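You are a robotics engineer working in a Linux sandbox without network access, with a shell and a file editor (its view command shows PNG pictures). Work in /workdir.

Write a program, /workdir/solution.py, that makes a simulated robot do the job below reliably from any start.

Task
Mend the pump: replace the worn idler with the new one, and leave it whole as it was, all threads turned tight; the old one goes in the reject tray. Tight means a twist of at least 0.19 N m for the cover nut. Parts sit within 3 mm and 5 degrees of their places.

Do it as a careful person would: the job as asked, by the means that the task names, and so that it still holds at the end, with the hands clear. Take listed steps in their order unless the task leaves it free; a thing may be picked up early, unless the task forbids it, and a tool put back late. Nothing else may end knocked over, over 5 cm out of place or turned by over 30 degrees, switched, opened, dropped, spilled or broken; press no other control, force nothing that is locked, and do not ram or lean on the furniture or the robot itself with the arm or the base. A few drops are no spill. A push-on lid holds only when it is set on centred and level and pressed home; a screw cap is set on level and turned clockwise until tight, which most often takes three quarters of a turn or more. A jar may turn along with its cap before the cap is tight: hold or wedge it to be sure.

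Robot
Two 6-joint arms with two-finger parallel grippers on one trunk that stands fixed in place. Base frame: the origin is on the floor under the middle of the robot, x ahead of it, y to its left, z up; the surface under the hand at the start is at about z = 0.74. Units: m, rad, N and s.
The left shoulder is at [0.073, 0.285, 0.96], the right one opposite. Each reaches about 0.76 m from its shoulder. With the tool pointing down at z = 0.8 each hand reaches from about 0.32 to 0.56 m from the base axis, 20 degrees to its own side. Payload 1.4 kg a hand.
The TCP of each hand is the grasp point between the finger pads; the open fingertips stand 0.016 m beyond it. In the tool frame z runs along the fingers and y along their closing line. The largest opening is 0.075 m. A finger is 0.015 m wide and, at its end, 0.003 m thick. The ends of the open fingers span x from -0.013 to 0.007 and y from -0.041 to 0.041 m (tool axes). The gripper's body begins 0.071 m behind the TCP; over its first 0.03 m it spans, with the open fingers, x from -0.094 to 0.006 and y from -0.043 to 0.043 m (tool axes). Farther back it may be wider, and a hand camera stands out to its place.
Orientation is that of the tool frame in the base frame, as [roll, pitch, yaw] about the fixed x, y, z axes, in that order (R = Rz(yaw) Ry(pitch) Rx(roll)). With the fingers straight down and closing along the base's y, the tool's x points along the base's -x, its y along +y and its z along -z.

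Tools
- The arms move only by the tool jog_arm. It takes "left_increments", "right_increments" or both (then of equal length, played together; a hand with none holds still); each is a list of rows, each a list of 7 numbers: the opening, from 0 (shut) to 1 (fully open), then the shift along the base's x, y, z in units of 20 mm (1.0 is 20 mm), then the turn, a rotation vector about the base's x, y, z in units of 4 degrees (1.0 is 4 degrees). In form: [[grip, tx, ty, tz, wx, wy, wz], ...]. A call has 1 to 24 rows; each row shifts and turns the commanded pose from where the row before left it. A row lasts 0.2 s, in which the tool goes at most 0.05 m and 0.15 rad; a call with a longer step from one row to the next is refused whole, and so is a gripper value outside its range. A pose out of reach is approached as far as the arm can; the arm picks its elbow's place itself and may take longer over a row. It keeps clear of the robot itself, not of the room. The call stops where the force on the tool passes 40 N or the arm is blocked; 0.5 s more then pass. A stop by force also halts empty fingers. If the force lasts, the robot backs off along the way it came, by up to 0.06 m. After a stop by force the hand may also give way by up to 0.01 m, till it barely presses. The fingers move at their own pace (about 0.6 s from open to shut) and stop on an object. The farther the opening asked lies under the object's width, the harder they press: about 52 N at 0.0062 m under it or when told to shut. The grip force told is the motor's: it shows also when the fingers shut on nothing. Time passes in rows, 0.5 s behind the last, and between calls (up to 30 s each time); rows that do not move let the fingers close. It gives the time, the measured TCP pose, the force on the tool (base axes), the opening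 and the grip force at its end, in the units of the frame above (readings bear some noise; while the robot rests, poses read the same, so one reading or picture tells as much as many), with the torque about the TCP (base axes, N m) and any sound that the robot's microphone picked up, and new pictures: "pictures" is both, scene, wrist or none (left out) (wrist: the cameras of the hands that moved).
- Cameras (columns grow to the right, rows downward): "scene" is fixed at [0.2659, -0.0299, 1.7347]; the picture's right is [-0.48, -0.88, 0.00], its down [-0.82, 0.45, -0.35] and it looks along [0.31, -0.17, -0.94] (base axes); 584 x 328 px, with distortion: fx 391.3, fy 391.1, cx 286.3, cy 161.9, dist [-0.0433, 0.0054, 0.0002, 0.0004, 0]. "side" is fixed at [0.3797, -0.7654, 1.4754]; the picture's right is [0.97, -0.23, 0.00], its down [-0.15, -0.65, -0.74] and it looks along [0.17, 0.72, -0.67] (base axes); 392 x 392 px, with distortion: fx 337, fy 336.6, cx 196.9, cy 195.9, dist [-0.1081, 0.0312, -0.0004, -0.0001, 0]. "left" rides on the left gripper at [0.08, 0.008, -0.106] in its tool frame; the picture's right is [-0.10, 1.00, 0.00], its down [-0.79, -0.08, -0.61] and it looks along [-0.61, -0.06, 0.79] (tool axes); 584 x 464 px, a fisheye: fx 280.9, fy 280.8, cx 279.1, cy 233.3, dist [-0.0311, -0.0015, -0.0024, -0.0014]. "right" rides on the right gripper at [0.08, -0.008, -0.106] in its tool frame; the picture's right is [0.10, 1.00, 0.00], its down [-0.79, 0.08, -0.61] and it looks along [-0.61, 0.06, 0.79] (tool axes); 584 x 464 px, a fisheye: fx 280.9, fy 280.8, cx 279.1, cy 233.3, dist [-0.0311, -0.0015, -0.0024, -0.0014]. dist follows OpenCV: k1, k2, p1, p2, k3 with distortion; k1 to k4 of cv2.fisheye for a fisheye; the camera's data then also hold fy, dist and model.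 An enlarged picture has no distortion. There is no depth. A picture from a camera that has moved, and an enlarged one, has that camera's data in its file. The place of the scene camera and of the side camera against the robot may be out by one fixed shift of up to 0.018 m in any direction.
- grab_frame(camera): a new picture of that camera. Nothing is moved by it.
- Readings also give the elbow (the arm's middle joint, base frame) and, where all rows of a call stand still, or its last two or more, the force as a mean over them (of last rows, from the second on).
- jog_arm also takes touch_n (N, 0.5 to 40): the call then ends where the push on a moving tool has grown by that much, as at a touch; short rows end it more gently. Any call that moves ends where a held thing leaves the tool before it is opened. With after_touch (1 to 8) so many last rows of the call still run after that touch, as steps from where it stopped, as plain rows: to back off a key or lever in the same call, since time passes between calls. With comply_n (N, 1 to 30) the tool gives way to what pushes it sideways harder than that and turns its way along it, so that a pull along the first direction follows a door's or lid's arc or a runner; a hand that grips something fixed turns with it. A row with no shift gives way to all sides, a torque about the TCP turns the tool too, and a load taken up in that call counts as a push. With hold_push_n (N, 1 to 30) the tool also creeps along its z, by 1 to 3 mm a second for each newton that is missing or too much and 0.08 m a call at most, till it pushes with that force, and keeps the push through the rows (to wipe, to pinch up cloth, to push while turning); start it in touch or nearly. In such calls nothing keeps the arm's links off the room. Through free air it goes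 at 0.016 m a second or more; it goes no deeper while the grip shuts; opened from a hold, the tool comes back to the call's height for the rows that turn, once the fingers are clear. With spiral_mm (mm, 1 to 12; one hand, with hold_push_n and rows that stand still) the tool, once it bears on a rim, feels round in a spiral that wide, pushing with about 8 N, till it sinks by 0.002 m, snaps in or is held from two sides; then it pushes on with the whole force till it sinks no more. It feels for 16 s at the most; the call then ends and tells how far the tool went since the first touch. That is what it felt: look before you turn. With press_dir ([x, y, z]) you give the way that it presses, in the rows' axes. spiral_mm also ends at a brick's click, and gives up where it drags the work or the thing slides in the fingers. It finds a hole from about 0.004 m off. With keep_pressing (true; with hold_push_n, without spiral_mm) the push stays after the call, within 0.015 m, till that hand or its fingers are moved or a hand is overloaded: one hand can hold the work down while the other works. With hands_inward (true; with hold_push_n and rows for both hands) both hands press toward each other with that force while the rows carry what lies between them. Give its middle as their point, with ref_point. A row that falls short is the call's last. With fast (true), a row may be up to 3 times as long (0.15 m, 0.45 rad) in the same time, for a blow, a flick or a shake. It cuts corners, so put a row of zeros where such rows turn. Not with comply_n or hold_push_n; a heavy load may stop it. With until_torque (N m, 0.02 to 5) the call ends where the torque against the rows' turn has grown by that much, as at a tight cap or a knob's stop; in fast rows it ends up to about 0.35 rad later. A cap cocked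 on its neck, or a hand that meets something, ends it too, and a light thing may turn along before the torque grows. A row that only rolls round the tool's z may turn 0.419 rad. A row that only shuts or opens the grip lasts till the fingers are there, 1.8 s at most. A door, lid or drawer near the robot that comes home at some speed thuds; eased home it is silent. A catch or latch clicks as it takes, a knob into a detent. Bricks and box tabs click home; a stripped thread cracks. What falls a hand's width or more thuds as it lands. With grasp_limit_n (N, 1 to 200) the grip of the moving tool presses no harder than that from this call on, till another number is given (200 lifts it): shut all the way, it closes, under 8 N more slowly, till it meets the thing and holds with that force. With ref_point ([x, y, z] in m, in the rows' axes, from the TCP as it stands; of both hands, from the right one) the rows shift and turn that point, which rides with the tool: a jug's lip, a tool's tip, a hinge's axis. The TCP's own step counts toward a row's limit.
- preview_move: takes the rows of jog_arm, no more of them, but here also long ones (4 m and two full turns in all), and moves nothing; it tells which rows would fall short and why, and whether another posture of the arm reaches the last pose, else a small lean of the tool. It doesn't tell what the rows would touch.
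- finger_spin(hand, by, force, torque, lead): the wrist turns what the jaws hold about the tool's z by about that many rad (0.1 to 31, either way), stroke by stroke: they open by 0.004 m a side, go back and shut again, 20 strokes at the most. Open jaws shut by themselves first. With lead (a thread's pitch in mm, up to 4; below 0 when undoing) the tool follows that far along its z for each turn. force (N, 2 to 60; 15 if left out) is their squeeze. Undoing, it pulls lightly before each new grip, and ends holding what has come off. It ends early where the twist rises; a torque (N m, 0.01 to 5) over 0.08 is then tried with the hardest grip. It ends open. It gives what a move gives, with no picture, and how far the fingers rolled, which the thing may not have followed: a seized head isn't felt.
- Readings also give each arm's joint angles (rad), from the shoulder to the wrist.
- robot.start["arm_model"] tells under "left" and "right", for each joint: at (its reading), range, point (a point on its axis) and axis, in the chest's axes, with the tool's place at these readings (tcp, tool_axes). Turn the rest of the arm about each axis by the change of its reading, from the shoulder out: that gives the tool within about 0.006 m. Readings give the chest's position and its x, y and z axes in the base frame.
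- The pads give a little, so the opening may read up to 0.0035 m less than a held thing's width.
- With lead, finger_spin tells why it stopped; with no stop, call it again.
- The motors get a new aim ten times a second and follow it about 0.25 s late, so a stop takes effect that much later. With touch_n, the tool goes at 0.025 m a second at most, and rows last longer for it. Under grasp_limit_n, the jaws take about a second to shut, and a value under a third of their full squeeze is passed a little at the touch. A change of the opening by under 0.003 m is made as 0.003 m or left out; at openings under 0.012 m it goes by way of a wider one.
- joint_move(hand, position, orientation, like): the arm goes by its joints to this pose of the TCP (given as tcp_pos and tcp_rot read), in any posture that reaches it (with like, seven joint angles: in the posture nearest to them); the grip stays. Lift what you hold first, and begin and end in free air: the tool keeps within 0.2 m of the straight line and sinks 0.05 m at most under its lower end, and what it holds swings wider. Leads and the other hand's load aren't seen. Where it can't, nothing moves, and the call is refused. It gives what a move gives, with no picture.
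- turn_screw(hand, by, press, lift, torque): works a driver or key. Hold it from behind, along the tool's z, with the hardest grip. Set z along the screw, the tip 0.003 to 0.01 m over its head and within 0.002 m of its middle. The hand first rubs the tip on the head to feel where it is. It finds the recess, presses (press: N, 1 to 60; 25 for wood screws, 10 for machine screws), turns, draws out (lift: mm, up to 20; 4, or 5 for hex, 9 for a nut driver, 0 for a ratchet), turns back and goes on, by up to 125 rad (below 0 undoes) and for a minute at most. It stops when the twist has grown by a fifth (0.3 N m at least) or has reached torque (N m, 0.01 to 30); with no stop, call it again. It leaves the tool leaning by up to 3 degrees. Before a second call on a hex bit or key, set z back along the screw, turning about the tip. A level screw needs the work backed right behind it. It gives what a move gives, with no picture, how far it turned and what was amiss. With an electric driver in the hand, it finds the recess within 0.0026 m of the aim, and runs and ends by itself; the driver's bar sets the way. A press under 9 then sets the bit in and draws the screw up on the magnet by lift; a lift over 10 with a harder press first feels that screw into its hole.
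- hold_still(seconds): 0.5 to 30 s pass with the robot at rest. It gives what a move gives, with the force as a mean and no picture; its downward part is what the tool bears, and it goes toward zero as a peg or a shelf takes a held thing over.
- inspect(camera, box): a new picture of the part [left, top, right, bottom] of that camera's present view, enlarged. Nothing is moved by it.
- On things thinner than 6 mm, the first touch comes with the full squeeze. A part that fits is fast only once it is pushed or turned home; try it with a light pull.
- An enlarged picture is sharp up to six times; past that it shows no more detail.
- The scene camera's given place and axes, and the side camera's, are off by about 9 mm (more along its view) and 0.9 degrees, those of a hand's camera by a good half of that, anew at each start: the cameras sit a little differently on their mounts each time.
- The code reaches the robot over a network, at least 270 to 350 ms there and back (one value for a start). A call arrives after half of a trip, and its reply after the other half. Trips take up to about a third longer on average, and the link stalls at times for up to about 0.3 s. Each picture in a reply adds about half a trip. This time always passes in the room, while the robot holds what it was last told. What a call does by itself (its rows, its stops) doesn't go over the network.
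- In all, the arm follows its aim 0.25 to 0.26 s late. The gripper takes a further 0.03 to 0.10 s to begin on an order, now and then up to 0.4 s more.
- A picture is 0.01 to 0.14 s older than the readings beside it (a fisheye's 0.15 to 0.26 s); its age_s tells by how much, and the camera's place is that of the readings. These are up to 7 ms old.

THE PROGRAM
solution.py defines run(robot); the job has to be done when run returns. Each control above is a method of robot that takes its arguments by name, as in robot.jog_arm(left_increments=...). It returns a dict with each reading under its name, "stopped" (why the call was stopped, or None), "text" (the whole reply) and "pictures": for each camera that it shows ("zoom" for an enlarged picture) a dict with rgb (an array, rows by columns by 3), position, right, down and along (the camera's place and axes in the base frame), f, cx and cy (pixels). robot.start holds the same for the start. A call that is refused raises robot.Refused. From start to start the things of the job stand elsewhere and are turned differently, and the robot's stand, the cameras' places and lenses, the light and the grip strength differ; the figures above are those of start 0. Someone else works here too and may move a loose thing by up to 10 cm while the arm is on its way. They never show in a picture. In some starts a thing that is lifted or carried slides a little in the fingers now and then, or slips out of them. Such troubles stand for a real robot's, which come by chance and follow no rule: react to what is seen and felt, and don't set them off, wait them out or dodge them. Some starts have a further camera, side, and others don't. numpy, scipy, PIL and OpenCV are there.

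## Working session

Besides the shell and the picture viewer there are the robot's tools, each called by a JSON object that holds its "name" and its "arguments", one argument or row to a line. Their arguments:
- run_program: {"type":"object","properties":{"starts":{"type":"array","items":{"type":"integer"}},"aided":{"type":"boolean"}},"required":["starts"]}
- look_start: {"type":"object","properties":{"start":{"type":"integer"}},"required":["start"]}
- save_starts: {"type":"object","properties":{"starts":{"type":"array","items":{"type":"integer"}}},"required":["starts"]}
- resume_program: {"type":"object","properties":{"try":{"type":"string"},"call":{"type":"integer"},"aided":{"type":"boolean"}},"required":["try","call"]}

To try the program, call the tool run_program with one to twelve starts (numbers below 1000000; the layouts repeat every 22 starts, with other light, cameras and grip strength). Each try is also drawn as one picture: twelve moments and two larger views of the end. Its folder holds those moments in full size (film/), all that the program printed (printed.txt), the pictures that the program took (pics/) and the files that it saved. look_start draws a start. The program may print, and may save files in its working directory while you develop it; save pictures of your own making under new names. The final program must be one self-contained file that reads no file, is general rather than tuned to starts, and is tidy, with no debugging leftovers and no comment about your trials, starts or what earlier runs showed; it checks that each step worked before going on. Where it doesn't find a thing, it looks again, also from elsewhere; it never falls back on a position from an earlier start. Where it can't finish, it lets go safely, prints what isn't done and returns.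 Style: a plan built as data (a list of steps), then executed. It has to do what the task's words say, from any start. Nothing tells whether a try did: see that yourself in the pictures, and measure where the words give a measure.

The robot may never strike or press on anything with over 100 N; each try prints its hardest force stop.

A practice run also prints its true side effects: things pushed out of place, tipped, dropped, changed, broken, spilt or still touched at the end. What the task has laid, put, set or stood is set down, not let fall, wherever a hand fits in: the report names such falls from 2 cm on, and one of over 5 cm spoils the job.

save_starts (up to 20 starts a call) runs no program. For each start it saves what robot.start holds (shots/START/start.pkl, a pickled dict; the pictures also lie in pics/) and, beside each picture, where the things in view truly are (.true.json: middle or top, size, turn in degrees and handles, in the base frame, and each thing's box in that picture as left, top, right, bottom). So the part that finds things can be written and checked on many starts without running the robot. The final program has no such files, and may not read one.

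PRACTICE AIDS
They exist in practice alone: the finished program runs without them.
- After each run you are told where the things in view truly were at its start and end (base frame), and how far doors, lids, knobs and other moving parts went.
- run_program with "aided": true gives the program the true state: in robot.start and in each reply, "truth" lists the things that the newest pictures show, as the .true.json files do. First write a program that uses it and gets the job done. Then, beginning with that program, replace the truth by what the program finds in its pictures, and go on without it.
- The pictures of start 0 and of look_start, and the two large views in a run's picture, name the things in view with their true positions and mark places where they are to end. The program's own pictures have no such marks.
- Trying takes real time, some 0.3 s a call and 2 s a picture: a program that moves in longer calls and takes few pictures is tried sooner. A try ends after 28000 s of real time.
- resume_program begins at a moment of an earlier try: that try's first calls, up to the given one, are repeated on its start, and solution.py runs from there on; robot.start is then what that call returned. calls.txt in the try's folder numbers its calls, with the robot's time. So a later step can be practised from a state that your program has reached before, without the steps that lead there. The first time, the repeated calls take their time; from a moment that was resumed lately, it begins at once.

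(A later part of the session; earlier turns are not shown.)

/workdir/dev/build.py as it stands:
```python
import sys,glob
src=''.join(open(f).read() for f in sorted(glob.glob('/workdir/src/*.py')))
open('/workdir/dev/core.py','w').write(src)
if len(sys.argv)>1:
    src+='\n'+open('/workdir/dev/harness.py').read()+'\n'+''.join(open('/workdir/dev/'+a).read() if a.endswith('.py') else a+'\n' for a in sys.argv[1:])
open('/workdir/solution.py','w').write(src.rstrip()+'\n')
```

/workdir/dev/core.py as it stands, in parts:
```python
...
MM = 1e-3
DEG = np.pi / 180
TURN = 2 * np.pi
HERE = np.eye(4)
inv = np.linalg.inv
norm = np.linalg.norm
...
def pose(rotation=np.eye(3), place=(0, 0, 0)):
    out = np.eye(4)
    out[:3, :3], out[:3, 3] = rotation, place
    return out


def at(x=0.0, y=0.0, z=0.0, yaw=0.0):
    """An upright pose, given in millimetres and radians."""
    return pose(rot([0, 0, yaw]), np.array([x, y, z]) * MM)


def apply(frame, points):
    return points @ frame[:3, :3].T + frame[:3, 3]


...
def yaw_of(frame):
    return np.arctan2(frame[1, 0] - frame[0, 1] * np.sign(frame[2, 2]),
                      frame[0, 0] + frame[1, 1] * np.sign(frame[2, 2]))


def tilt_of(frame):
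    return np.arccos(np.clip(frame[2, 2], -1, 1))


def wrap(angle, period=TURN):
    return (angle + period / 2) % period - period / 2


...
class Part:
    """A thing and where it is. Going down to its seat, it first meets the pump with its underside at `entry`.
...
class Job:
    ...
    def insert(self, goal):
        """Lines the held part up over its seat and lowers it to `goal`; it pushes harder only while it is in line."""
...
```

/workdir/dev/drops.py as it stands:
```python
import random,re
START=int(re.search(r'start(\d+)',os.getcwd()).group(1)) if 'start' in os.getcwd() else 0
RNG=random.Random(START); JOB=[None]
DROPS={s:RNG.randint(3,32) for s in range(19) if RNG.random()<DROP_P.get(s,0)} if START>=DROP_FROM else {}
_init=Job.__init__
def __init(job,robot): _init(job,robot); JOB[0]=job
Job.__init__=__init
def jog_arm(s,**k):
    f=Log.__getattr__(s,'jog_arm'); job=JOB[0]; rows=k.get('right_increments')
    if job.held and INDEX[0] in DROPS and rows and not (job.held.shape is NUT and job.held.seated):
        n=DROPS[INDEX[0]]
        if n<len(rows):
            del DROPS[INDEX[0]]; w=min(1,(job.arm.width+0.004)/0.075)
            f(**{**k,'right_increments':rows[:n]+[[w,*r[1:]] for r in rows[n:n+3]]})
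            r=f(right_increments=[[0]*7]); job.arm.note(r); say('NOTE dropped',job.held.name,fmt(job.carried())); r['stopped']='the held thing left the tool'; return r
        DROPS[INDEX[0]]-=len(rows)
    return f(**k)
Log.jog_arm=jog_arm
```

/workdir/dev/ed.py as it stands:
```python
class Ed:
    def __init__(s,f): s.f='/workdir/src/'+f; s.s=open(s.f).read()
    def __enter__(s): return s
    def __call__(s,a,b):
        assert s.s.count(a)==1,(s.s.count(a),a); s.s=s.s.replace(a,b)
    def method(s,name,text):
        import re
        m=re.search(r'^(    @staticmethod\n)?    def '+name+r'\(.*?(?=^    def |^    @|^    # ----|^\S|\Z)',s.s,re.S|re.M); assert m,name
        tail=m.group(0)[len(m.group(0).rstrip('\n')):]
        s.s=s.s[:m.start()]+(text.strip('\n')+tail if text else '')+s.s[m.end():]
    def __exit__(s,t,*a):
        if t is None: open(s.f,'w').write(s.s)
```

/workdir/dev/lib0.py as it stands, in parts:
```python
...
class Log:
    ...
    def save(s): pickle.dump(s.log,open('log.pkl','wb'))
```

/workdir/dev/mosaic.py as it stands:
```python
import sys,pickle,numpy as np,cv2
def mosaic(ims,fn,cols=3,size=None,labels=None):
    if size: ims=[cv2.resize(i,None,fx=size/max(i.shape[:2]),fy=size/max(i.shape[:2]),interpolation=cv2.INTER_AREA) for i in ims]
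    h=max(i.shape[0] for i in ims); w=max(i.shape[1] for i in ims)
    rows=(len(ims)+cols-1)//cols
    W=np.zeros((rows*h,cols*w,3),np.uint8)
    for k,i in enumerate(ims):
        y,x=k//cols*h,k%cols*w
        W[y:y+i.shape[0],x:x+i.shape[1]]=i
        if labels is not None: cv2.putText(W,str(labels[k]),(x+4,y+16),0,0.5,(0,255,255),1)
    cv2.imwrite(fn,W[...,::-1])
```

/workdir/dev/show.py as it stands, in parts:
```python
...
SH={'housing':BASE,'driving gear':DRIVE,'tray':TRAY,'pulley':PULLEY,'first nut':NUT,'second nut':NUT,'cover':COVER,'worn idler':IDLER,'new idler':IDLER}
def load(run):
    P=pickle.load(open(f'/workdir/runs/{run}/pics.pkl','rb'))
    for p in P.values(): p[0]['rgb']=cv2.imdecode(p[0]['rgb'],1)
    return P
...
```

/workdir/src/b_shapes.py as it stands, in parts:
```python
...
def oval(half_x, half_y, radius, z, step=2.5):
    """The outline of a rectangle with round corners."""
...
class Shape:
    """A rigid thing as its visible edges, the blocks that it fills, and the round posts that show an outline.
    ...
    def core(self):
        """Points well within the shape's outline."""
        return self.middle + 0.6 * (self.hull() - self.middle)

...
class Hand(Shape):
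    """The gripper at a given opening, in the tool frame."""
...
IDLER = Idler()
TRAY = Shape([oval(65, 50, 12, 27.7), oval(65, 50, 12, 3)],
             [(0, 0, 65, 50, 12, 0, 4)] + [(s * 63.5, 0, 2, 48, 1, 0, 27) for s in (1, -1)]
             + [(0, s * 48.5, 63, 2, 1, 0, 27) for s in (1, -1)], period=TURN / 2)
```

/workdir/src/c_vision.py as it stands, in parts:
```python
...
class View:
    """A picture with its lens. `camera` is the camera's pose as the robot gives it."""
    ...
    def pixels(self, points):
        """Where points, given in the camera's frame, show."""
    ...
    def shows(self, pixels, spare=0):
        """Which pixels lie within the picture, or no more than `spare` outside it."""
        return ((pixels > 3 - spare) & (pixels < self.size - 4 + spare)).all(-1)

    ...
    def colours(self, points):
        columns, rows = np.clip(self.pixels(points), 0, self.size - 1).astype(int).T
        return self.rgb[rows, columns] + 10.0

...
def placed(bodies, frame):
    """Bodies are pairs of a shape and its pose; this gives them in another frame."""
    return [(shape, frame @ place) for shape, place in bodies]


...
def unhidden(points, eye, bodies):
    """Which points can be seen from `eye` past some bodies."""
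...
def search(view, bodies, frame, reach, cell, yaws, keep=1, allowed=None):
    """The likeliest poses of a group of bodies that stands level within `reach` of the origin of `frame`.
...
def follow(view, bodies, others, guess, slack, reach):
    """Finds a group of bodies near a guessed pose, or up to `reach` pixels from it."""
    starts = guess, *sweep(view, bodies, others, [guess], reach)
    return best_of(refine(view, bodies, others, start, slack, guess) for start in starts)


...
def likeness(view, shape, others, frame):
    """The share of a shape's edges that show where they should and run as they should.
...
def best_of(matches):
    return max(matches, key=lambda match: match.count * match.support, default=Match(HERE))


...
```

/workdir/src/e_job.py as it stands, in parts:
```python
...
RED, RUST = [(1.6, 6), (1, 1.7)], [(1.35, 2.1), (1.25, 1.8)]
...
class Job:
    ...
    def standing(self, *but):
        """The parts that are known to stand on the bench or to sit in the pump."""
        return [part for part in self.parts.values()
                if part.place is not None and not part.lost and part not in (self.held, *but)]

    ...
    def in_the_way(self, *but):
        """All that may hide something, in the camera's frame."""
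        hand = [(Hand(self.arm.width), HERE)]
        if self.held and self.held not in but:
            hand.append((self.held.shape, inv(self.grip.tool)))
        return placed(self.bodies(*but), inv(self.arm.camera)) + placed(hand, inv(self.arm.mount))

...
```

```bash
cd /workdir/dev && cat > k21.py <<'E'
import sys,re,glob; sys.path.insert(0,'/workdir/dev')
from show import *
cv2.setNumThreads(1)
D=[d for d in pickle.load(open('tray.pkl','rb')) if d['ok']]
slack=Part('t',TRAY).slack(10,4,0.7,10)
IN=oval(60,45,8,28,4)[:,:3]*MM
def one(d):
    s=d['s']; v=View(d['p']); C=s['tool']@s['mount']
    B=[(SH[k],q) for k,(q,_) in s['parts'].items() if q is not None and k!='tray']
    O=placed(B,inv(C))+[(Hand(s['width']),inv(s['mount']))]+([(SH[s['held']],inv(s['mount'])@s['in_hand'])] if s['held'] else [])
    out=[]
    for i,off in enumerate((HERE,at(12,-12,0,8*DEG),at(15,15,0,90*DEG),at(-15,15,0,90*DEG),at(70,0),at(0,70),at(-70,0),at(0,-70))):
        frame=inv(C)@d['true']@off; body=[(TRAY,HERE)]
        starts=frame,frame@search(v,body,frame,0.025,TRAY.high[0]/80,np.arange(-15,15,2)*DEG)[0]
        m=best_of(follow(v,body,O,st,slack,10) for st in starts)
        W=C@m.frame; E=inv(d['true'])@W
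        q=apply(m.frame,IN); ok=v.shows(v.pixels(q))&unhidden(q,np.zeros(3),O); c=v.colours(q[ok]); red=(c[:,0]*c[:,2]>1.15*c[:,1]**2).mean() if ok.any() else 0
        out.append([d['n']>60,i,m.support,m.count,likeness(v,TRAY,O,m.frame),ok.mean(),red,W[2,3]*1e3,tilt_of(W)/DEG,norm(E[:2,3])*1e3,abs(wrap(yaw_of(E),np.pi))/DEG])
    return out
if __name__=='__main__':
    from multiprocessing import Pool
    R=np.vstack(Pool(2).map(one,D,4)); np.save('tray.npy',R)
E
OMP_NUM_THREADS=1 python3 k21.py; cat > k22.py <<'E'
import numpy as np
np.set_printoptions(precision=2,suppress=True,linewidth=200)
R=np.load('tray.npy'); R=R[R[:,3]>=60]; good=(R[:,9]<10)&(R[:,10]<8)
print('sup count like vis red z tilt xy yaw')
for k in 0,1:
  for g in True,False: S=R[(R[:,0]==k)&(good==g)&(R[:,2]>0.5)]; print(k,g,len(S)); print(np.percentile(S[:,2:],[0,5,50,95,100],axis=0))
E
python3 k22.py
```

```text
sup count like vis red z tilt xy yaw
0 True 74
[[  0.66  91.     0.32   0.54   0.98  -9.8    0.16   0.82   0.04]
 [  0.75 102.25   0.39   0.57   0.99  -9.     0.18   1.47   0.08]
 [  0.86 208.     0.67   1.     1.    -3.13   0.74   5.74   0.47]
 [  0.97 227.     0.8    1.     1.     1.34   1.46   9.42   1.51]
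 [  0.98 231.     0.82   1.     1.     2.72   1.7    9.92   1.87]]
0 False 196
[[  0.5   63.     0.14   0.31   0.02 -24.54   0.1    6.65   0.06]
 [  0.53  79.75   0.26   0.55   0.06 -22.21   0.25  10.26   0.23]
 [  0.69 162.     0.44   1.     0.75  -5.78   1.22  20.71   4.21]
 [  0.94 211.25   0.69   1.     1.     5.15   2.6   98.4   89.72]
 [  0.97 242.     0.82   1.     1.    16.24   6.37 105.98  89.99]]
1 True 84
[[  0.76 113.     0.56   0.73   0.99 -12.21   0.08   0.06   0.  ]
 [  0.84 126.15   0.61   0.79   0.99  -2.2    0.49   0.65   0.02]
 [  0.94 143.     0.7    0.83   1.     0.42   0.97   2.55   0.34]
 [  0.96 162.85   0.79   0.87   1.     3.23   1.45   8.14   0.95]
 [  0.97 184.     0.83   0.89   1.     5.49   1.67   9.46   2.37]]
1 False 142
[[  0.51  62.     0.13   0.45   0.   -26.03   0.15   6.91   0.  ]
 [  0.51  77.     0.23   0.61   0.    -7.69   0.42  16.73   0.12]
 [  0.63 101.     0.45   0.81   0.63   2.98   1.25  25.92  87.43]
 [  0.84 141.     0.62   0.88   0.98  11.15   3.57  90.54  89.93]
 [  0.87 160.     0.66   1.     1.    15.62   6.88  98.32  89.97]]
```

```bash
cd /workdir/dev && cat >> k22.py <<'E'
S=R[(R[:,6]>0.96)&(R[:,2]>0.6)&((R[:,9]>16)|(R[:,10]>8))]; print(S[np.argsort(S[:,0]*100+S[:,1])])
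E
python3 k22.py | tail -n +26
```

```text
[[  0.     2.     0.83 124.     0.25   0.57   0.98  -7.56   1.2   20.35  89.47]
 [  0.     2.     0.83  82.     0.27   0.48   1.    -2.28   1.07  22.27  89.73]
 [  0.     2.     0.85  76.     0.24   0.42   1.     5.13   0.48  23.55  89.81]
 [  0.     2.     0.88  98.     0.3    0.54   0.98   1.64   1.58  23.9   89.37]
 [  0.     2.     0.91  92.     0.31   0.46   1.     0.01   1.57  25.88  89.  ]
 [  0.     2.     0.94  84.     0.25   0.47   1.    -0.72   0.66  21.48  89.99]
 [  0.     3.     0.69  70.     0.3    0.5    1.     6.1    0.61  16.51  89.51]
 [  0.     3.     0.64  74.     0.31   0.52   1.    -3.04   0.63  17.67  89.32]
 [  0.     3.     0.64  74.     0.29   0.55   1.    -2.86   0.3   18.29  89.69]
 [  0.     3.     0.67  75.     0.28   0.54   0.98  -2.67   0.3   20.33  89.69]
 [  0.     6.     0.74 154.     0.64   1.     1.   -23.82   6.37  43.57   4.74]
 [  1.     3.     0.61 124.     0.56   0.92   1.   -26.03   1.21  35.21  89.47]
 [  1.     6.     0.62 108.     0.49   0.79   0.99  -6.58   4.14  26.05   3.93]]
```

```bash
cd /workdir/dev && cat >> k22.py <<'E'
print('---');S=R[(R[:,6]>0.9)&(R[:,2]>0.5)&(R[:,4]>0.42)&(abs(R[:,7])<15)&((R[:,9]>16)|(R[:,10]>8))]; print(S[np.argsort(S[:,0]*100+S[:,1])])
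S=R[(R[:,1]==0)&(R[:,0]==0)]; print(np.sort(S[:,4]))
E
python3 k22.py | sed -n '/---/,$p'
```

```text
---
[[  1.     6.     0.56  95.     0.45   0.78   1.    -7.06   4.31  27.73   4.15]
 [  1.     6.     0.56  93.     0.44   0.75   1.    -8.44   6.06  35.48   5.53]
 [  1.     6.     0.56  88.     0.43   0.67   1.    -6.09   5.27  35.26   6.18]
 [  1.     6.     0.62 108.     0.49   0.79   0.99  -6.58   4.14  26.05   3.93]
 [  1.     6.     0.59  99.     0.44   0.77   1.    -4.19   4.41  29.86   4.18]]
[0.39 0.39 0.4  0.41 0.44 0.44 0.47 0.52 0.54 0.61 0.62 0.62 0.62 0.63 0.63 0.64 0.64 0.65 0.65 0.66 0.66 0.67 0.67 0.67 0.67 0.67 0.68 0.69 0.7  0.7  0.72 0.73 0.74 0.74 0.74 0.74 0.76 0.76 0.77
 0.77 0.78 0.79 0.79 0.8  0.82]
```

```bash
cd /workdir/dev && cat > e41.py <<'E'
from ed import Ed
with Ed('b_shapes.py') as e:
    e('''for s in (1, -1)], period=TURN / 2)
''','''for s in (1, -1)], period=TURN / 2)
TRAY_MOUTH = oval(60, 45, 8, 28, 4)[:, :3] * MM
''')
with Ed('e_job.py') as e:
    e('''RED, RUST = [(1.6, 6), (1, 1.7)], [(1.35, 2.1), (1.25, 1.8)]
GREY, BRASS = [(0.93, 1.3), (0.93, 1.7)], [(1, 2.1), (1.7, 9)]
''','''GREY, RUST, BRASS = [(0.9, 1.3), (0.9, 1.7)], [(1.35, 2.1), (1.25, 1.8)], [(1, 2.1), (1.7, 9)]
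''')
    e('Part("tray", TRAY, RED, seated=False)','Part("tray", TRAY, seated=False)')
    e.method('has_colour','''
    def has_colour(self, view, part, frame):
        """Whether a picture shows a part's colour at a pose. The tray has to be red all round within its rim."""
        points = apply(frame, TRAY_MOUTH if part.shape is TRAY else part.shape.core())
        shown = view.shows(view.pixels(points)) & unhidden(points, np.zeros(3), self.in_the_way(part))
        red, green, blue = view.colours(points[shown]).T
        if shown.sum() <= 5:
            return False
        if part.shape is TRAY:
            return (red * blue > 1.1 * green ** 2).mean() > 0.9
        return all(low < np.median(ratio) < high for (low, high), ratio in zip(part.colour, (red / green, green / blue)))
''')
    e('''        if shape is TRAY:
            fits = coloured and match.support > 0.68
        elif part not in self.standing():
''','''        if shape is TRAY and match.support < 0.68:
            fits = False
        elif shape is TRAY or part not in self.standing():
''')
E
python3 e41.py; cd ..; python3 dev/build.py STOP_AFTER=3 "KEY_WORDS+=('True',)"
```

```text
(no output)
```

{"name": "run_program", "arguments": {
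  "starts": [88,89,90,91,92,94,95,96,98,105,107,109],
  "aided": true
}}

```text
start 88: the program ran to its end; ended at 39 s after 20 calls; force stops 0; side effects: none; picture: runs/038_start88/film.png
truly, at the start (base frame, m): idler middle [0.614, -0.168, 0.76], turned -140.0 degrees; pump cover middle [0.47, -0.2, 0.792], turned -90.0 degrees; pump pulley middle [0.47, -0.182, 0.83], turned -90.0 degrees; cover nut middle [0.47, -0.142, 0.806], turned -90.0 degrees; cover nut middle [0.47, -0.258, 0.806], turned -90.0 degrees; worn idler middle [0.471, -0.219, 0.784], turned 75.0 degrees; pump scrap top [0.495, 0.07, 0.744], turned -87.0 degrees; reject tray middle [0.495, 0.07, 0.754], turned -87.0 degrees; safety goggles middle [0.625, -0.46, 0.777], turned -102.0 degrees
truly, at the end (base frame, m): driving gear middle [0.47, -0.182, 0.801], turned -90.0 degrees; idler middle [0.614, -0.168, 0.76], turned -140.0 degrees; pump cover middle [0.47, -0.2, 0.792], turned -90.0 degrees; pump pulley middle [0.47, -0.182, 0.83], turned -90.0 degrees; cover nut middle [0.47, -0.142, 0.806], turned -90.0 degrees; cover nut middle [0.47, -0.258, 0.806], turned -90.0 degrees; worn idler middle [0.471, -0.219, 0.784], turned 75.0 degrees; pump scrap top [0.495, 0.07, 0.744], turned -87.0 degrees; reject tray middle [0.495, 0.07, 0.754], turned -87.0 degrees; rubber mallet middle [0.655, 0.13, 0.769], turned -86.0 degrees
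examine #10 tray True 0.82/111 0.85/112 guess [-266.68   21.05    0.  ] -> [-269.54   26.13   -1.81] r[0.   0.   2.57] tilt0
examine #11 new idler True 0.60/107 0.59/105 guess [-30.  141.6   0. ] -> [-30.82 139.98   3.11] r[ 0.    0.   10.18] tilt0
FINISHED #20 t37.6 cpu14

start 89: the program ran to its end; ended at 43 s after 20 calls; force stops 0; side effects: none; picture: runs/038_start89/film.png
truly, at the start (base frame, m): driving gear middle [0.47, -0.082, 0.801], turned -90.0 degrees; idler middle [0.379, -0.291, 0.76], turned -85.0 degrees; pump cover middle [0.47, -0.1, 0.792], turned -90.0 degrees; pump pulley middle [0.47, -0.082, 0.83], turned -90.0 degrees; cover nut middle [0.47, -0.042, 0.806], turned -90.0 degrees; cover nut middle [0.47, -0.158, 0.806], turned -90.0 degrees; worn idler middle [0.471, -0.119, 0.784], turned 75.0 degrees; pump scrap top [0.495, 0.17, 0.744], turned -87.0 degrees; reject tray middle [0.495, 0.17, 0.754], turned -87.0 degrees; safety goggles middle [0.625, -0.36, 0.777], turned -102.0 degrees
truly, at the end (base frame, m): driving gear middle [0.47, -0.082, 0.801], turned -90.0 degrees; idler middle [0.379, -0.291, 0.76], turned -85.0 degrees; pump cover middle [0.47, -0.1, 0.792], turned -90.0 degrees; pump pulley middle [0.47, -0.082, 0.83], turned -90.0 degrees; cover nut middle [0.47, -0.042, 0.806], turned -90.0 degrees; cover nut middle [0.47, -0.158, 0.806], turned -90.0 degrees; worn idler middle [0.471, -0.119, 0.784], turned 75.0 degrees; pump scrap top [0.495, 0.17, 0.744], turned -87.0 degrees; reject tray middle [0.495, 0.17, 0.754], turned -87.0 degrees; rubber mallet middle [0.655, 0.23, 0.769], turned -86.0 degrees; safety goggles middle [0.625, -0.36, 0.777], turned -102.0 degrees
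examine #10 tray True 0.77/126 0.95/196 guess [-266.68   21.05    0.  ] -> [-283.86   30.15  -10.83] r[0.   0.   3.12] tilt0
examine #11 new idler True 0.89/151 0.90/153 guess [192.  -91.2   0. ] -> [190.61 -90.72  -0.47] r[0.   0.   5.26] tilt0
FINISHED #20 t41.2 cpu14

start 90: the program ran to its end; ended at 40 s after 20 calls; force stops 0; side effects: none; picture: runs/038_start90/film.png
truly, at the start (base frame, m): idler middle [0.385, -0.055, 0.76], turned -116.0 degrees; pump cover middle [0.47, -0.1, 0.792], turned -90.0 degrees; pump pulley middle [0.47, -0.082, 0.83], turned -90.0 degrees; cover nut middle [0.47, -0.042, 0.806], turned -90.0 degrees; cover nut middle [0.47, -0.158, 0.806], turned -90.0 degrees; worn idler middle [0.471, -0.119, 0.784], turned 75.0 degrees; pump scrap top [0.495, 0.17, 0.744], turned -87.0 degrees; reject tray middle [0.495, 0.17, 0.754], turned -87.0 degrees; safety goggles middle [0.625, -0.36, 0.777], turned -102.0 degrees; rubber mallet middle [0.655, 0.23, 0.769], turned -86.0 degrees
truly, at the end (base frame, m): driving gear middle [0.47, -0.082, 0.801], turned -90.0 degrees; idler middle [0.385, -0.055, 0.76], turned -116.0 degrees; pump cover middle [0.47, -0.1, 0.792], turned -90.0 degrees; pump pulley middle [0.47, -0.082, 0.83], turned -90.0 degrees; cover nut middle [0.47, -0.042, 0.806], turned -90.0 degrees; cover nut middle [0.47, -0.158, 0.806], turned -90.0 degrees; worn idler middle [0.471, -0.119, 0.784], turned 75.0 degrees; pump scrap top [0.495, 0.17, 0.744], turned -87.0 degrees; reject tray middle [0.495, 0.17, 0.754], turned -87.0 degrees; rubber mallet middle [0.655, 0.23, 0.769], turned -86.0 degrees; safety goggles middle [0.625, -0.36, 0.777], turned -102.0 degrees
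examine #10 tray True 0.94/194 0.94/194 guess [-266.68   23.39    0.  ] -> [-282.53   29.26  -10.31] r[0.   0.   3.14] tilt0
examine #11 new idler True 0.92/165 0.92/164 guess [-44.4 -86.4   0. ] -> [-46.02 -85.31  -0.79] r[0.   0.   3.97] tilt0
FINISHED #20 t38.2 cpu14

start 91: the program ran to its end; ended at 44 s after 22 calls; force stops 0; side effects: none; picture: runs/038_start91/film.png
truly, at the start (base frame, m): idler middle [0.439, -0.271, 0.76], turned 76.0 degrees; pump cover middle [0.52, -0.25, 0.792], turned -90.0 degrees; pump pulley middle [0.52, -0.232, 0.83], turned -90.0 degrees; cover nut middle [0.52, -0.192, 0.806], turned -90.0 degrees; cover nut middle [0.52, -0.308, 0.806], turned -90.0 degrees; worn idler middle [0.521, -0.269, 0.784], turned 75.0 degrees; pump scrap top [0.545, 0.02, 0.744], turned -87.0 degrees; reject tray middle [0.545, 0.02, 0.754], turned -87.0 degrees
truly, at the end (base frame, m): driving gear middle [0.52, -0.232, 0.801], turned -90.0 degrees; idler middle [0.439, -0.271, 0.76], turned 76.0 degrees; pump cover middle [0.52, -0.25, 0.792], turned -90.0 degrees; pump pulley middle [0.52, -0.232, 0.83], turned -90.0 degrees; cover nut middle [0.52, -0.192, 0.806], turned -90.0 degrees; cover nut middle [0.52, -0.308, 0.806], turned -90.0 degrees; worn idler middle [0.521, -0.269, 0.784], turned 75.0 degrees; pump scrap top [0.545, 0.02, 0.744], turned -87.0 degrees; reject tray middle [0.545, 0.02, 0.754], turned -87.0 degrees; rubber mallet middle [0.705, 0.08, 0.769], turned -86.0 degrees
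examine #13 new idler True 0.86/163 0.86/163 guess [ 21.6 -81.6   0. ] -> [ 20.92 -80.68  -1.85] r[ 0.   0.  15.9] tilt0
examine #18 tray True 0.85/214 0.83/209 guess [-266.68   23.39    0.  ] -> [-271.42   23.49   -2.84] r[0.   0.   2.16] tilt0
FINISHED #22 t41.6 cpu16

start 92: the program ran to its end; ended at 38 s after 19 calls; force stops 0; side effects: none; picture: runs/038_start92/film.png
truly, at the start (base frame, m): idler middle [0.368, -0.348, 0.76], turned -43.0 degrees; pump cover middle [0.47, -0.1, 0.792], turned -90.0 degrees; pump pulley middle [0.47, -0.082, 0.83], turned -90.0 degrees; cover nut middle [0.47, -0.042, 0.806], turned -90.0 degrees; cover nut middle [0.47, -0.158, 0.806], turned -90.0 degrees; worn idler middle [0.471, -0.119, 0.784], turned 75.0 degrees; pump scrap top [0.495, 0.17, 0.744], turned -87.0 degrees; reject tray middle [0.495, 0.17, 0.754], turned -87.0 degrees; safety goggles middle [0.625, -0.36, 0.777], turned -102.0 degrees
truly, at the end (base frame, m): driving gear middle [0.47, -0.082, 0.801], turned -90.0 degrees; idler middle [0.368, -0.348, 0.76], turned -43.0 degrees; pump cover middle [0.47, -0.1, 0.792], turned -90.0 degrees; pump pulley middle [0.47, -0.082, 0.83], turned -90.0 degrees; cover nut middle [0.47, -0.042, 0.806], turned -90.0 degrees; cover nut middle [0.47, -0.158, 0.806], turned -90.0 degrees; worn idler middle [0.471, -0.119, 0.784], turned 75.0 degrees; pump scrap top [0.495, 0.17, 0.744], turned -87.0 degrees; reject tray middle [0.495, 0.17, 0.754], turned -87.0 degrees
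examine #10 tray True 0.63/148 0.96/226 guess [-266.68   21.05    0.  ] -> [-283.29   30.62  -10.7 ] r[0.   0.   3.12] tilt0
examine #11 new idler True 0.88/167 0.88/166 guess [ 248.4 -102.     0. ] -> [ 248.26 -101.79   -1.2 ] r[ 0.    0.   17.43] tilt0
FINISHED #19 t36.0 cpu14

start 94: the program ran to its end; ended at 41 s after 22 calls; force stops 0; side effects: none; picture: runs/038_start94/film.png
truly, at the start (base frame, m): driving gear middle [0.47, -0.232, 0.801], turned -90.0 degrees; idler middle [0.579, -0.344, 0.76], turned 12.0 degrees; pump cover middle [0.47, -0.25, 0.792], turned -90.0 degrees; pump pulley middle [0.47, -0.232, 0.83], turned -90.0 degrees; cover nut middle [0.47, -0.192, 0.806], turned -90.0 degrees; cover nut middle [0.47, -0.308, 0.806], turned -90.0 degrees; worn idler middle [0.471, -0.268, 0.784], turned 75.0 degrees; pump scrap top [0.495, 0.02, 0.744], turned -87.0 degrees; reject tray middle [0.495, 0.02, 0.754], turned -87.0 degrees; safety goggles middle [0.625, -0.51, 0.777], turned -102.0 degrees; rubber mallet middle [0.655, 0.08, 0.769], turned -86.0 degrees
truly, at the end (base frame, m): driving gear middle [0.47, -0.232, 0.801], turned -90.0 degrees; idler middle [0.579, -0.344, 0.76], turned 12.0 degrees; pump cover middle [0.47, -0.25, 0.792], turned -90.0 degrees; pump pulley middle [0.47, -0.232, 0.83], turned -90.0 degrees; cover nut middle [0.47, -0.192, 0.806], turned -90.0 degrees; cover nut middle [0.47, -0.308, 0.806], turned -90.0 degrees; worn idler middle [0.471, -0.268, 0.784], turned 75.0 degrees; pump scrap top [0.495, 0.02, 0.744], turned -87.0 degrees; reject tray middle [0.495, 0.02, 0.754], turned -87.0 degrees; rubber mallet middle [0.655, 0.08, 0.769], turned -86.0 degrees
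examine #13 new idler True 0.65/117 0.65/116 guess [ 93.6 106.8   0. ] -> [ 92.46 106.57   1.76] r[ 0.    0.   11.25] tilt0
examine #18 tray True 0.90/223 0.89/222 guess [-266.68   23.39    0.  ] -> [-279.4    28.51   -9.07] r[0.   0.   3.14] tilt0
FINISHED #22 t38.9 cpu16

start 95: the program ran to its end; ended at 39 s after 20 calls; force stops 0; side effects: none; picture: runs/038_start95/film.png
truly, at the start (base frame, m): driving gear middle [0.47, -0.082, 0.801], turned -90.0 degrees; idler middle [0.571, -0.153, 0.76], turned 26.0 degrees; pump cover middle [0.47, -0.1, 0.792], turned -90.0 degrees; pump pulley middle [0.47, -0.082, 0.83], turned -90.0 degrees; cover nut middle [0.47, -0.042, 0.806], turned -90.0 degrees; cover nut middle [0.47, -0.158, 0.806], turned -90.0 degrees; worn idler middle [0.471, -0.119, 0.784], turned 75.0 degrees; pump scrap top [0.495, 0.17, 0.744], turned -87.0 degrees; reject tray middle [0.495, 0.17, 0.754], turned -87.0 degrees
truly, at the end (base frame, m): driving gear middle [0.47, -0.082, 0.801], turned -90.0 degrees; idler middle [0.571, -0.153, 0.76], turned 26.0 degrees; pump cover middle [0.47, -0.1, 0.792], turned -90.0 degrees; pump pulley middle [0.47, -0.082, 0.83], turned -90.0 degrees; cover nut middle [0.47, -0.042, 0.806], turned -90.0 degrees; cover nut middle [0.47, -0.158, 0.806], turned -90.0 degrees; worn idler middle [0.471, -0.119, 0.784], turned 75.0 degrees; pump scrap top [0.495, 0.17, 0.744], turned -87.0 degrees; reject tray middle [0.495, 0.17, 0.754], turned -87.0 degrees; rubber mallet middle [0.655, 0.23, 0.769], turned -86.0 degrees
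examine #10 tray True 0.69/172 0.68/170 guess [-264.34   21.05    0.  ] -> [-271.93   23.5    -2.96] r[0.   0.   2.62] tilt0
examine #12 new idler True 0.56/100 0.56/100 guess [54.  99.6  0. ] -> [53.33 96.89  3.58] r[ 0.    0.   25.27] tilt0
FINISHED #20 t37.1 cpu14

start 96: the program ran to its end; ended at 40 s after 20 calls; force stops 0; side effects: none; picture: runs/038_start96/film.png
truly, at the start (base frame, m): idler middle [0.369, -0.392, 0.76], turned 47.0 degrees; pump cover middle [0.47, -0.2, 0.792], turned -90.0 degrees; pump pulley middle [0.47, -0.182, 0.83], turned -90.0 degrees; cover nut middle [0.47, -0.142, 0.806], turned -90.0 degrees; cover nut middle [0.47, -0.258, 0.806], turned -90.0 degrees; worn idler middle [0.471, -0.219, 0.784], turned 75.0 degrees; pump scrap top [0.421, -0.062, 0.744], turned -153.0 degrees; reject tray middle [0.421, -0.062, 0.754], turned -153.0 degrees; safety goggles middle [0.625, -0.46, 0.777], turned -102.0 degrees; rubber mallet middle [0.655, 0.13, 0.769], turned -86.0 degrees
truly, at the end (base frame, m): driving gear middle [0.47, -0.182, 0.801], turned -90.0 degrees; idler middle [0.369, -0.392, 0.76], turned 47.0 degrees; pump cover middle [0.47, -0.2, 0.792], turned -90.0 degrees; pump pulley middle [0.47, -0.182, 0.83], turned -90.0 degrees; cover nut middle [0.47, -0.142, 0.806], turned -90.0 degrees; cover nut middle [0.47, -0.258, 0.806], turned -90.0 degrees; worn idler middle [0.471, -0.219, 0.784], turned 75.0 degrees; pump scrap top [0.421, -0.062, 0.744], turned -153.0 degrees; reject tray middle [0.421, -0.062, 0.754], turned -153.0 degrees; rubber mallet middle [0.655, 0.13, 0.769], turned -86.0 degrees
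examine #10 tray True 0.82/115 0.97/134 guess [-133.34  -51.46    0.  ] -> [-143.19  -46.53   -8.62] r[  0.     0.   116.48] tilt0
examine #11 new idler True 0.79/147 0.78/145 guess [ 192. -102.    0.] -> [ 191.3  -101.36   -0.01] r[ 0.    0.   17.05] tilt0
FINISHED #20 t38.5 cpu14

start 98: the program ran to its end; ended at 48 s after 26 calls; force stops 0; side effects: none; picture: runs/038_start98/film.png
truly, at the start (base frame, m): idler middle [0.598, -0.296, 0.76], turned -17.0 degrees; pump cover middle [0.47, -0.2, 0.792], turned -90.0 degrees; pump pulley middle [0.47, -0.182, 0.83], turned -90.0 degrees; cover nut middle [0.47, -0.142, 0.806], turned -90.0 degrees; cover nut middle [0.47, -0.258, 0.806], turned -90.0 degrees; worn idler middle [0.471, -0.219, 0.784], turned 75.0 degrees; pump scrap top [0.418, -0.061, 0.744], turned -149.0 degrees; reject tray middle [0.418, -0.061, 0.754], turned -149.0 degrees; safety goggles middle [0.625, -0.46, 0.777], turned -102.0 degrees
truly, at the end (base frame, m): driving gear middle [0.47, -0.182, 0.801], turned -90.0 degrees; idler middle [0.598, -0.296, 0.76], turned -17.0 degrees; pump cover middle [0.47, -0.2, 0.792], turned -90.0 degrees; pump pulley middle [0.47, -0.182, 0.83], turned -90.0 degrees; cover nut middle [0.47, -0.142, 0.806], turned -90.0 degrees; cover nut middle [0.47, -0.258, 0.806], turned -90.0 degrees; worn idler middle [0.471, -0.219, 0.784], turned 75.0 degrees; pump scrap top [0.418, -0.061, 0.744], turned -149.0 degrees; reject tray middle [0.418, -0.061, 0.754], turned -149.0 degrees; rubber mallet middle [0.655, 0.13, 0.769], turned -86.0 degrees
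examine #10 tray True 0.97/144 0.97/143 guess [-135.68  -51.46    0.  ] -> [-143.26  -49.73   -8.59] r[  0.     0.   121.27] tilt0
examine #26 new idler True 0.86/153 0.85/150 guess [ 94.8 124.8   0. ] -> [ 92.12 121.02   3.87] r[ 0.    0.   11.86] tilt0
FINISHED #26 t44.2 cpu17

start 105: the program ran to its end; ended at 40 s after 19 calls; force stops 0; side effects: none; picture: runs/038_start105/film.png
truly, at the start (base frame, m): idler middle [0.357, -0.205, 0.76], turned -94.0 degrees; pump cover middle [0.47, -0.2, 0.792], turned -90.0 degrees; pump pulley middle [0.47, -0.182, 0.83], turned -90.0 degrees; cover nut middle [0.47, -0.142, 0.806], turned -90.0 degrees; cover nut middle [0.47, -0.258, 0.806], turned -90.0 degrees; worn idler middle [0.471, -0.219, 0.784], turned 75.0 degrees; pump scrap top [0.458, -0.06, 0.744], turned -173.0 degrees; reject tray middle [0.458, -0.06, 0.754], turned -173.0 degrees; safety goggles middle [0.625, -0.46, 0.777], turned -102.0 degrees; rubber mallet middle [0.655, 0.13, 0.769], turned -86.0 degrees
truly, at the end (base frame, m): driving gear middle [0.47, -0.182, 0.801], turned -90.0 degrees; idler middle [0.357, -0.205, 0.76], turned -94.0 degrees; pump cover middle [0.47, -0.2, 0.792], turned -90.0 degrees; pump pulley middle [0.47, -0.182, 0.83], turned -90.0 degrees; cover nut middle [0.47, -0.142, 0.806], turned -90.0 degrees; cover nut middle [0.47, -0.258, 0.806], turned -90.0 degrees; worn idler middle [0.471, -0.219, 0.784], turned 75.0 degrees; pump scrap top [0.458, -0.06, 0.744], turned -173.0 degrees; reject tray middle [0.458, -0.06, 0.754], turned -173.0 degrees; rubber mallet middle [0.655, 0.13, 0.769], turned -86.0 degrees
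examine #10 tray True 0.84/117 0.94/132 guess [-135.68  -16.38    0.  ] -> [-143.52   -9.23   -8.58] r[ 0.    0.   96.81] tilt0
examine #11 new idler True 0.92/156 0.92/157 guess [   4.8 -112.8    0. ] -> [   4.6  -113.08   -0.41] r[ 0.    0.   25.87] tilt0
FINISHED #19 t37.9 cpu14

start 107: the program ran to its end; ended at 44 s after 23 calls; force stops 0; side effects: none; picture: runs/038_start107/film.png
truly, at the start (base frame, m): idler middle [0.334, -0.199, 0.76], turned -78.0 degrees; pump cover middle [0.47, -0.2, 0.792], turned -90.0 degrees; pump pulley middle [0.47, -0.182, 0.83], turned -90.0 degrees; cover nut middle [0.47, -0.142, 0.806], turned -90.0 degrees; cover nut middle [0.47, -0.258, 0.806], turned -90.0 degrees; worn idler middle [0.471, -0.219, 0.784], turned 75.0 degrees; pump scrap top [0.495, 0.07, 0.744], turned -87.0 degrees; reject tray middle [0.495, 0.07, 0.754], turned -87.0 degrees; safety goggles middle [0.625, -0.46, 0.777], turned -102.0 degrees
truly, at the end (base frame, m): driving gear middle [0.47, -0.182, 0.801], turned -90.0 degrees; idler middle [0.334, -0.199, 0.76], turned -78.0 degrees; pump cover middle [0.47, -0.2, 0.792], turned -90.0 degrees; pump pulley middle [0.47, -0.182, 0.83], turned -90.0 degrees; cover nut middle [0.47, -0.142, 0.806], turned -90.0 degrees; cover nut middle [0.47, -0.258, 0.806], turned -90.0 degrees; worn idler middle [0.471, -0.219, 0.784], turned 75.0 degrees; pump scrap top [0.495, 0.07, 0.744], turned -87.0 degrees; reject tray middle [0.495, 0.07, 0.754], turned -87.0 degrees; rubber mallet middle [0.655, 0.13, 0.769], turned -86.0 degrees
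examine #13 new idler True 0.90/153 0.91/154 guess [  -1.2 -135.6    0. ] -> [  -1.26 -135.81    0.62] r[ 0.   0.  11.9] tilt0
examine #18 tray True 0.89/185 0.97/241 guess [-264.34   21.05    0.  ] -> [-284.8    29.41  -11.28] r[0.   0.   3.26] tilt0
FINISHED #23 t41.6 cpu16

start 109: the program ran to its end; ended at 42 s after 20 calls; force stops 0; side effects: none; picture: runs/038_start109/film.png
truly, at the start (base frame, m): driving gear middle [0.47, -0.232, 0.801], turned -90.0 degrees; idler middle [0.33, -0.304, 0.76], turned -177.0 degrees; pump cover middle [0.47, -0.25, 0.792], turned -90.0 degrees; pump pulley middle [0.47, -0.232, 0.83], turned -90.0 degrees; cover nut middle [0.47, -0.192, 0.806], turned -90.0 degrees; cover nut middle [0.47, -0.308, 0.806], turned -90.0 degrees; worn idler middle [0.471, -0.269, 0.784], turned 75.0 degrees; pump scrap top [0.495, 0.02, 0.744], turned -87.0 degrees; reject tray middle [0.495, 0.02, 0.754], turned -87.0 degrees; safety goggles middle [0.625, -0.51, 0.777], turned -102.0 degrees
truly, at the end (base frame, m): driving gear middle [0.47, -0.232, 0.801], turned -90.0 degrees; idler middle [0.33, -0.304, 0.76], turned -177.0 degrees; pump cover middle [0.47, -0.25, 0.792], turned -90.0 degrees; pump pulley middle [0.47, -0.232, 0.83], turned -90.0 degrees; cover nut middle [0.47, -0.192, 0.806], turned -90.0 degrees; cover nut middle [0.47, -0.308, 0.806], turned -90.0 degrees; worn idler middle [0.471, -0.269, 0.784], turned 75.0 degrees; pump scrap top [0.495, 0.02, 0.744], turned -87.0 degrees; reject tray middle [0.495, 0.02, 0.754], turned -87.0 degrees; rubber mallet middle [0.655, 0.08, 0.769], turned -86.0 degrees
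examine #10 tray True 0.82/121 0.97/185 guess [-266.68   21.05    0.  ] -> [-277.52   29.74   -9.63] r[0.  0.  3.3] tilt0
examine #11 new idler True 0.98/192 0.97/191 guess [  55.2 -140.4    0. ] -> [  54.77 -139.88   -1.71] r[0.   0.   3.56] tilt0
FINISHED #20 t39.9 cpu14
```

```bash
cd /workdir/dev && cat > k23.py <<'E'
from k19 import *
def test(a):
    hx,hy,r,top,fx,fz=a; sh=Shape([oval(hx,hy,r,top),oval(hx-fx,hy-fx,r,fz)],[(0,0,hx-fx,hy-fx,r,0,4)]+[(s*(hx-2),0,1.5,hy-4,1,0,top-1) for s in (1,-1)]+[(0,s*(hy-2),hx-4,1.5,1,0,top-1) for s in (1,-1)],period=TURN/2); R=[]
    for d in D[::1]:
        v=d['v']; frame=inv(d['C'])@d['true']; body=[(sh,HERE)]
        m=best_of(follow(v,body,d['O'],frame@at(z=z),slack,10) for z in (0,-3)); W=d['C']@m.frame
        if m.count>60: R.append((d['n']>60,m.support,likeness(v,sh,d['O'],m.frame),W[2,3]*1e3,tilt_of(W)/DEG))
        v.blurred={}
    R=np.array(R)
    print(a,*[np.percentile(R[R[:,0]==k,1:],[10,50,90],axis=0).T.round(2).tolist() for k in (0,1)],sep='\n   ',flush=True)
if __name__=='__main__':
    from multiprocessing import Pool
    Pool(2).map(test,[(65,50,12,27.7,0,3),(64,49,11,27.7,0,2),(63,48,10,27.7,0,2),(63,48,10,27.7,0,0.5),(63,48,12,27.7,0,1),(62.5,47.5,10,27.7,0,1)],1)
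E
OMP_NUM_THREADS=1 python3 k23.py; python3 -c "
import json;print([t for t in json.load(open('/workdir/shots/0/pics/000_scene.true.json')) if 'tray' in t['name'] or 'scrap' in t['name']])" 2>&1 | cut -c1-600
```

```text
(65, 50, 12, 27.7, 0, 3)
   [[0.81, 0.89, 0.96], [0.46, 0.67, 0.8], [-11.96, -7.12, -0.71], [0.28, 0.55, 1.0]]
   [[0.83, 0.94, 0.96], [0.61, 0.69, 0.76], [-1.94, 0.45, 3.45], [0.57, 1.01, 1.58]]
(64, 49, 11, 27.7, 0, 2)
   [[0.81, 0.87, 0.92], [0.47, 0.69, 0.79], [-8.55, -6.14, -3.48], [0.2, 0.58, 1.22]]
   [[0.86, 0.93, 0.96], [0.63, 0.71, 0.8], [-0.66, 1.79, 3.21], [0.68, 1.34, 2.14]]
(63, 48, 10, 27.7, 0, 2)
   [[0.79, 0.86, 0.91], [0.48, 0.72, 0.83], [-4.56, -2.28, 2.18], [0.35, 0.7, 1.41]]
   [[0.88, 0.92, 0.96], [0.66, 0.72, 0.81], [0.5, 3.04, 5.09], [0.78, 1.4, 2.38]]
(63, 48, 10, 27.7, 0, 0.5)
   [[0.78, 0.86, 0.97], [0.5, 0.72, 0.81], [-4.23, -2.52, 1.56], [0.6, 0.84, 1.39]]
   [[0.84, 0.91, 0.96], [0.65, 0.72, 0.79], [0.02, 2.67, 4.93], [0.47, 1.43, 2.26]]
(62.5, 47.5, 10, 27.7, 0, 1)
   [[0.81, 0.86, 0.96], [0.55, 0.75, 0.83], [-2.82, -0.12, 2.8], [0.59, 0.9, 1.45]]
   [[0.84, 0.92, 0.96], [0.64, 0.73, 0.8], [1.28, 3.56, 5.67], [0.79, 1.47, 2.62]]
(63, 48, 12, 27.7, 0, 1)
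   [[0.8, 0.85, 0.92], [0.44, 0.72, 0.83], [-4.93, -2.15, 1.86], [0.31, 0.77, 1.88]]
   [[0.87, 0.91, 0.95], [0.63, 0.68, 0.74], [0.18, 2.95, 5.02], [0.94, 1.41, 2.26]]
Traceback (most recent call last):
  File "<string>", line 2, in <module>
    import json;print([t for t in json.load(open('/workdir/shots/0/pics/000_scene.true.json')) if 'tray' in t['name'] or 'scrap' in t['name']])
                                                                                                            ~^^^^^^^^
TypeError: string indices must be integers, not 'str'
```

```bash
cd /workdir/dev && cat > e42.py <<'E'
from ed import Ed
with Ed('b_shapes.py') as e:
    i=e.s.index('TRAY = Shape(')
    e.s=e.s[:i]+'''TRAY = Shape([oval(63, 48, 10, 27.7), oval(63, 48, 10, 2)],
             [(0, 0, 63, 48, 10, 0, 4)] + [(s * 61, 0, 2, 44, 1, 0, 26.7) for s in (1, -1)]
             + [(0, s * 46, 59, 2, 1, 0, 26.7) for s in (1, -1)], period=TURN / 2)
TRAY_MOUTH = oval(59, 44, 7, 28, 4)[:, :3] * MM


'''
E
python3 e42.py; cd ..; python3 dev/build.py STOP_AFTER=14 "RESUME='037_start75/state_530.pkl'"; ls runs/037_start75/state_53*
```

```text
runs/037_start75/state_530.pkl
runs/037_start75/state_538.pkl
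```

{"name": "resume_program", "arguments": {
  "try": "runs/037_start75",
  "call": 530,
  "aided": true
}}

```text
start 75: the program ran to its end; ended at 1238 s after 86 calls; force stops 0; side effects: none; picture: runs/039_start75/film.png
truly, at the start (base frame, m): idler middle [0.448, -0.247, 0.76], turned 20.0 degrees; pump cover middle [0.52, -0.15, 0.792], turned -90.0 degrees; pump pulley middle [0.52, -0.132, 0.83], turned -90.0 degrees; cover nut middle [0.52, -0.092, 0.806], turned -90.0 degrees; cover nut middle [0.52, -0.208, 0.806], turned -90.0 degrees; pump scrap top [0.545, 0.12, 0.744], turned -87.0 degrees; reject tray middle [0.545, 0.12, 0.754], turned -87.0 degrees; safety goggles middle [0.675, -0.41, 0.777], turned -102.0 degrees
truly, at the end (base frame, m): driving gear middle [0.52, -0.132, 0.801], turned -90.0 degrees; idler middle [0.52, -0.168, 0.784], turned -76.0 degrees; pump cover middle [0.52, -0.15, 0.792], turned -90.0 degrees; pump pulley middle [0.375, -0.143, 0.748], turned -75.0 degrees; cover nut middle [0.52, -0.092, 0.812], turned 2.0 degrees; cover nut middle [0.52, -0.208, 0.812], turned -96.0 degrees; worn idler middle [0.539, 0.11, 0.764], turned 33.0 degrees; pump scrap top [0.545, 0.12, 0.744], turned -87.0 degrees; reject tray middle [0.545, 0.12, 0.754], turned -87.0 degrees; rubber mallet middle [0.705, 0.18, 0.769], turned -86.0 degrees; safety goggles middle [0.675, -0.41, 0.777], turned -102.0 degrees; leaflet middle [0.884, -0.205, 0.873], turned -90.0 degrees
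ASTRAY second nut state 530
FOUND 535 [-136.75  -63.01   20.34] yaw133.3 lean0.3 base [458.29 -14.72 750.48]
TRUTH []
FINISHED #616 t1237.4 cpu47
```

```bash
cd /workdir && cp -r src src_v40 && grep -n -B8 -A2 "a pose is out of reach" runs/037_start79/log.txt | cut -c1-200; grep -n -B7 -A1 "does not stay" runs/037_start77/log.txt | cut -c1-200; python3 dev/build.py "DROP_P={3:.25,4:.2,5:.2,6:.25,7:.45,9:.45,11:.3,12:.3,13:.3,17:.3};DROP_FROM=0;KEY_WORDS=('Setback','Hopeless','FINISHED','Error','Refused','crack','NOTE')" drops.py
```

```text
516-        examine #517 worn idler True 0.73/129 guess [ 1.64 -1.23 54.97] -> [ 1.6  -1.16 54.12] r[30.   89.81 66.11] tilt88
517-      > steer(worn idler, ., 0.0012) #517 t1326.8
518-        any_way_up #519 [19.44  6.69 54.87] 0.00/0 like 0.00 
519-        examine #519 worn idler True 0.57/71 guess [ 1.6  -1.16 54.12] -> [ 6.28 -1.16 54.62] r[27.73 89.48 67.86] tilt87
520-        any_way_up #521 [23.81  7.31 55.79] 0.00/0 like 0.00 
521-        examine #521 worn idler True 0.72/97 guess [ 6.28 -1.16 54.62] -> [ 3.81 -1.2  53.87] r[27.18 93.85 64.87] tilt91
522-        any_way_up #523 [21.32  7.37 53.63] 0.00/0 like 0.00 
523-        examine #523 worn idler True 0.69/79 guess [ 3.81 -1.2  53.87] -> [ 2.8   0.82 57.05] r[25.23 99.05 67.35] tilt94
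524:Setback: a pose is out of reach.
525-> fetch(worn idler, .) #523 t1356.1
526-  > park(worn idler) #523 t1356.1
885-    > lift() #844 t2563.0
886-      #845 {'touch_n': 20} t2564.7 F[0.5, 0.9, -1.6] M[-0.06, -0.01, -0.02] w0.0247 g51.6 
887-    = choose_goal(.) -> [172.3    5.     1.71] r[-10.36  -9.67  93.35] tilt13
888-    > set_down([172.3    5.     1.71] r[-10.36  -9.67  93.35] tilt13) #845 t2564.7
889-      #848 {'touch_n': 6} t2574.9 F[-0.1, -2.2, 4.0] M[-0.02, 0.05, 0.0] w0.0247 g51.1 
890-      #849 {'touch_n': 6} t2576.8 F[2.5, -1.9, 0.8] M[0.01, 0.01, 0.0] w0.0247 g51.3 stopped in row 5 (right hand): the force on the tool changed by as much as was asked; the commanded pose now li
891-      examine #852 first nut False 1.00/116 1.00/116 guess [168.72   0.77   0.33] -> 
892:Setback: the first nut does not stay where it was put.
893-ASTRAY first nut state 852
--
975-    > lift() #932 t2779.2
976-      #933 {'touch_n': 20} t2781.0 F[0.8, 1.1, -3.0] M[0.01, -0.06, 0.01] w0.0247 g50.9 
977-    = choose_goal(.) -> [-234.1  -145.56    0.73] r[-6.17 -1.64 86.57] tilt6
978-    > set_down([-234.1  -145.56    0.73] r[-6.17 -1.64 86.57] tilt6) #933 t2781.0
979-      #936 {'touch_n': 6} t2791.3 F[-1.1, -1.2, 4.7] M[-0.04, 0.02, 0.01] w0.0247 g51.2 
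980-      #937 {'touch_n': 6} t2792.9 F[-0.7, 0.7, 0.9] M[0.0, -0.02, 0.02] w0.0247 g50.7 stopped in row 4 (right hand): the force on the tool changed by as much as was asked; the commanded pose now l
981-      examine #940 second nut False 0.95/184 0.94/183 guess [-236.21 -141.42    1.13] -> 
982:Setback: the second nut does not stay where it was put.
983-ASTRAY second nut state 940
```

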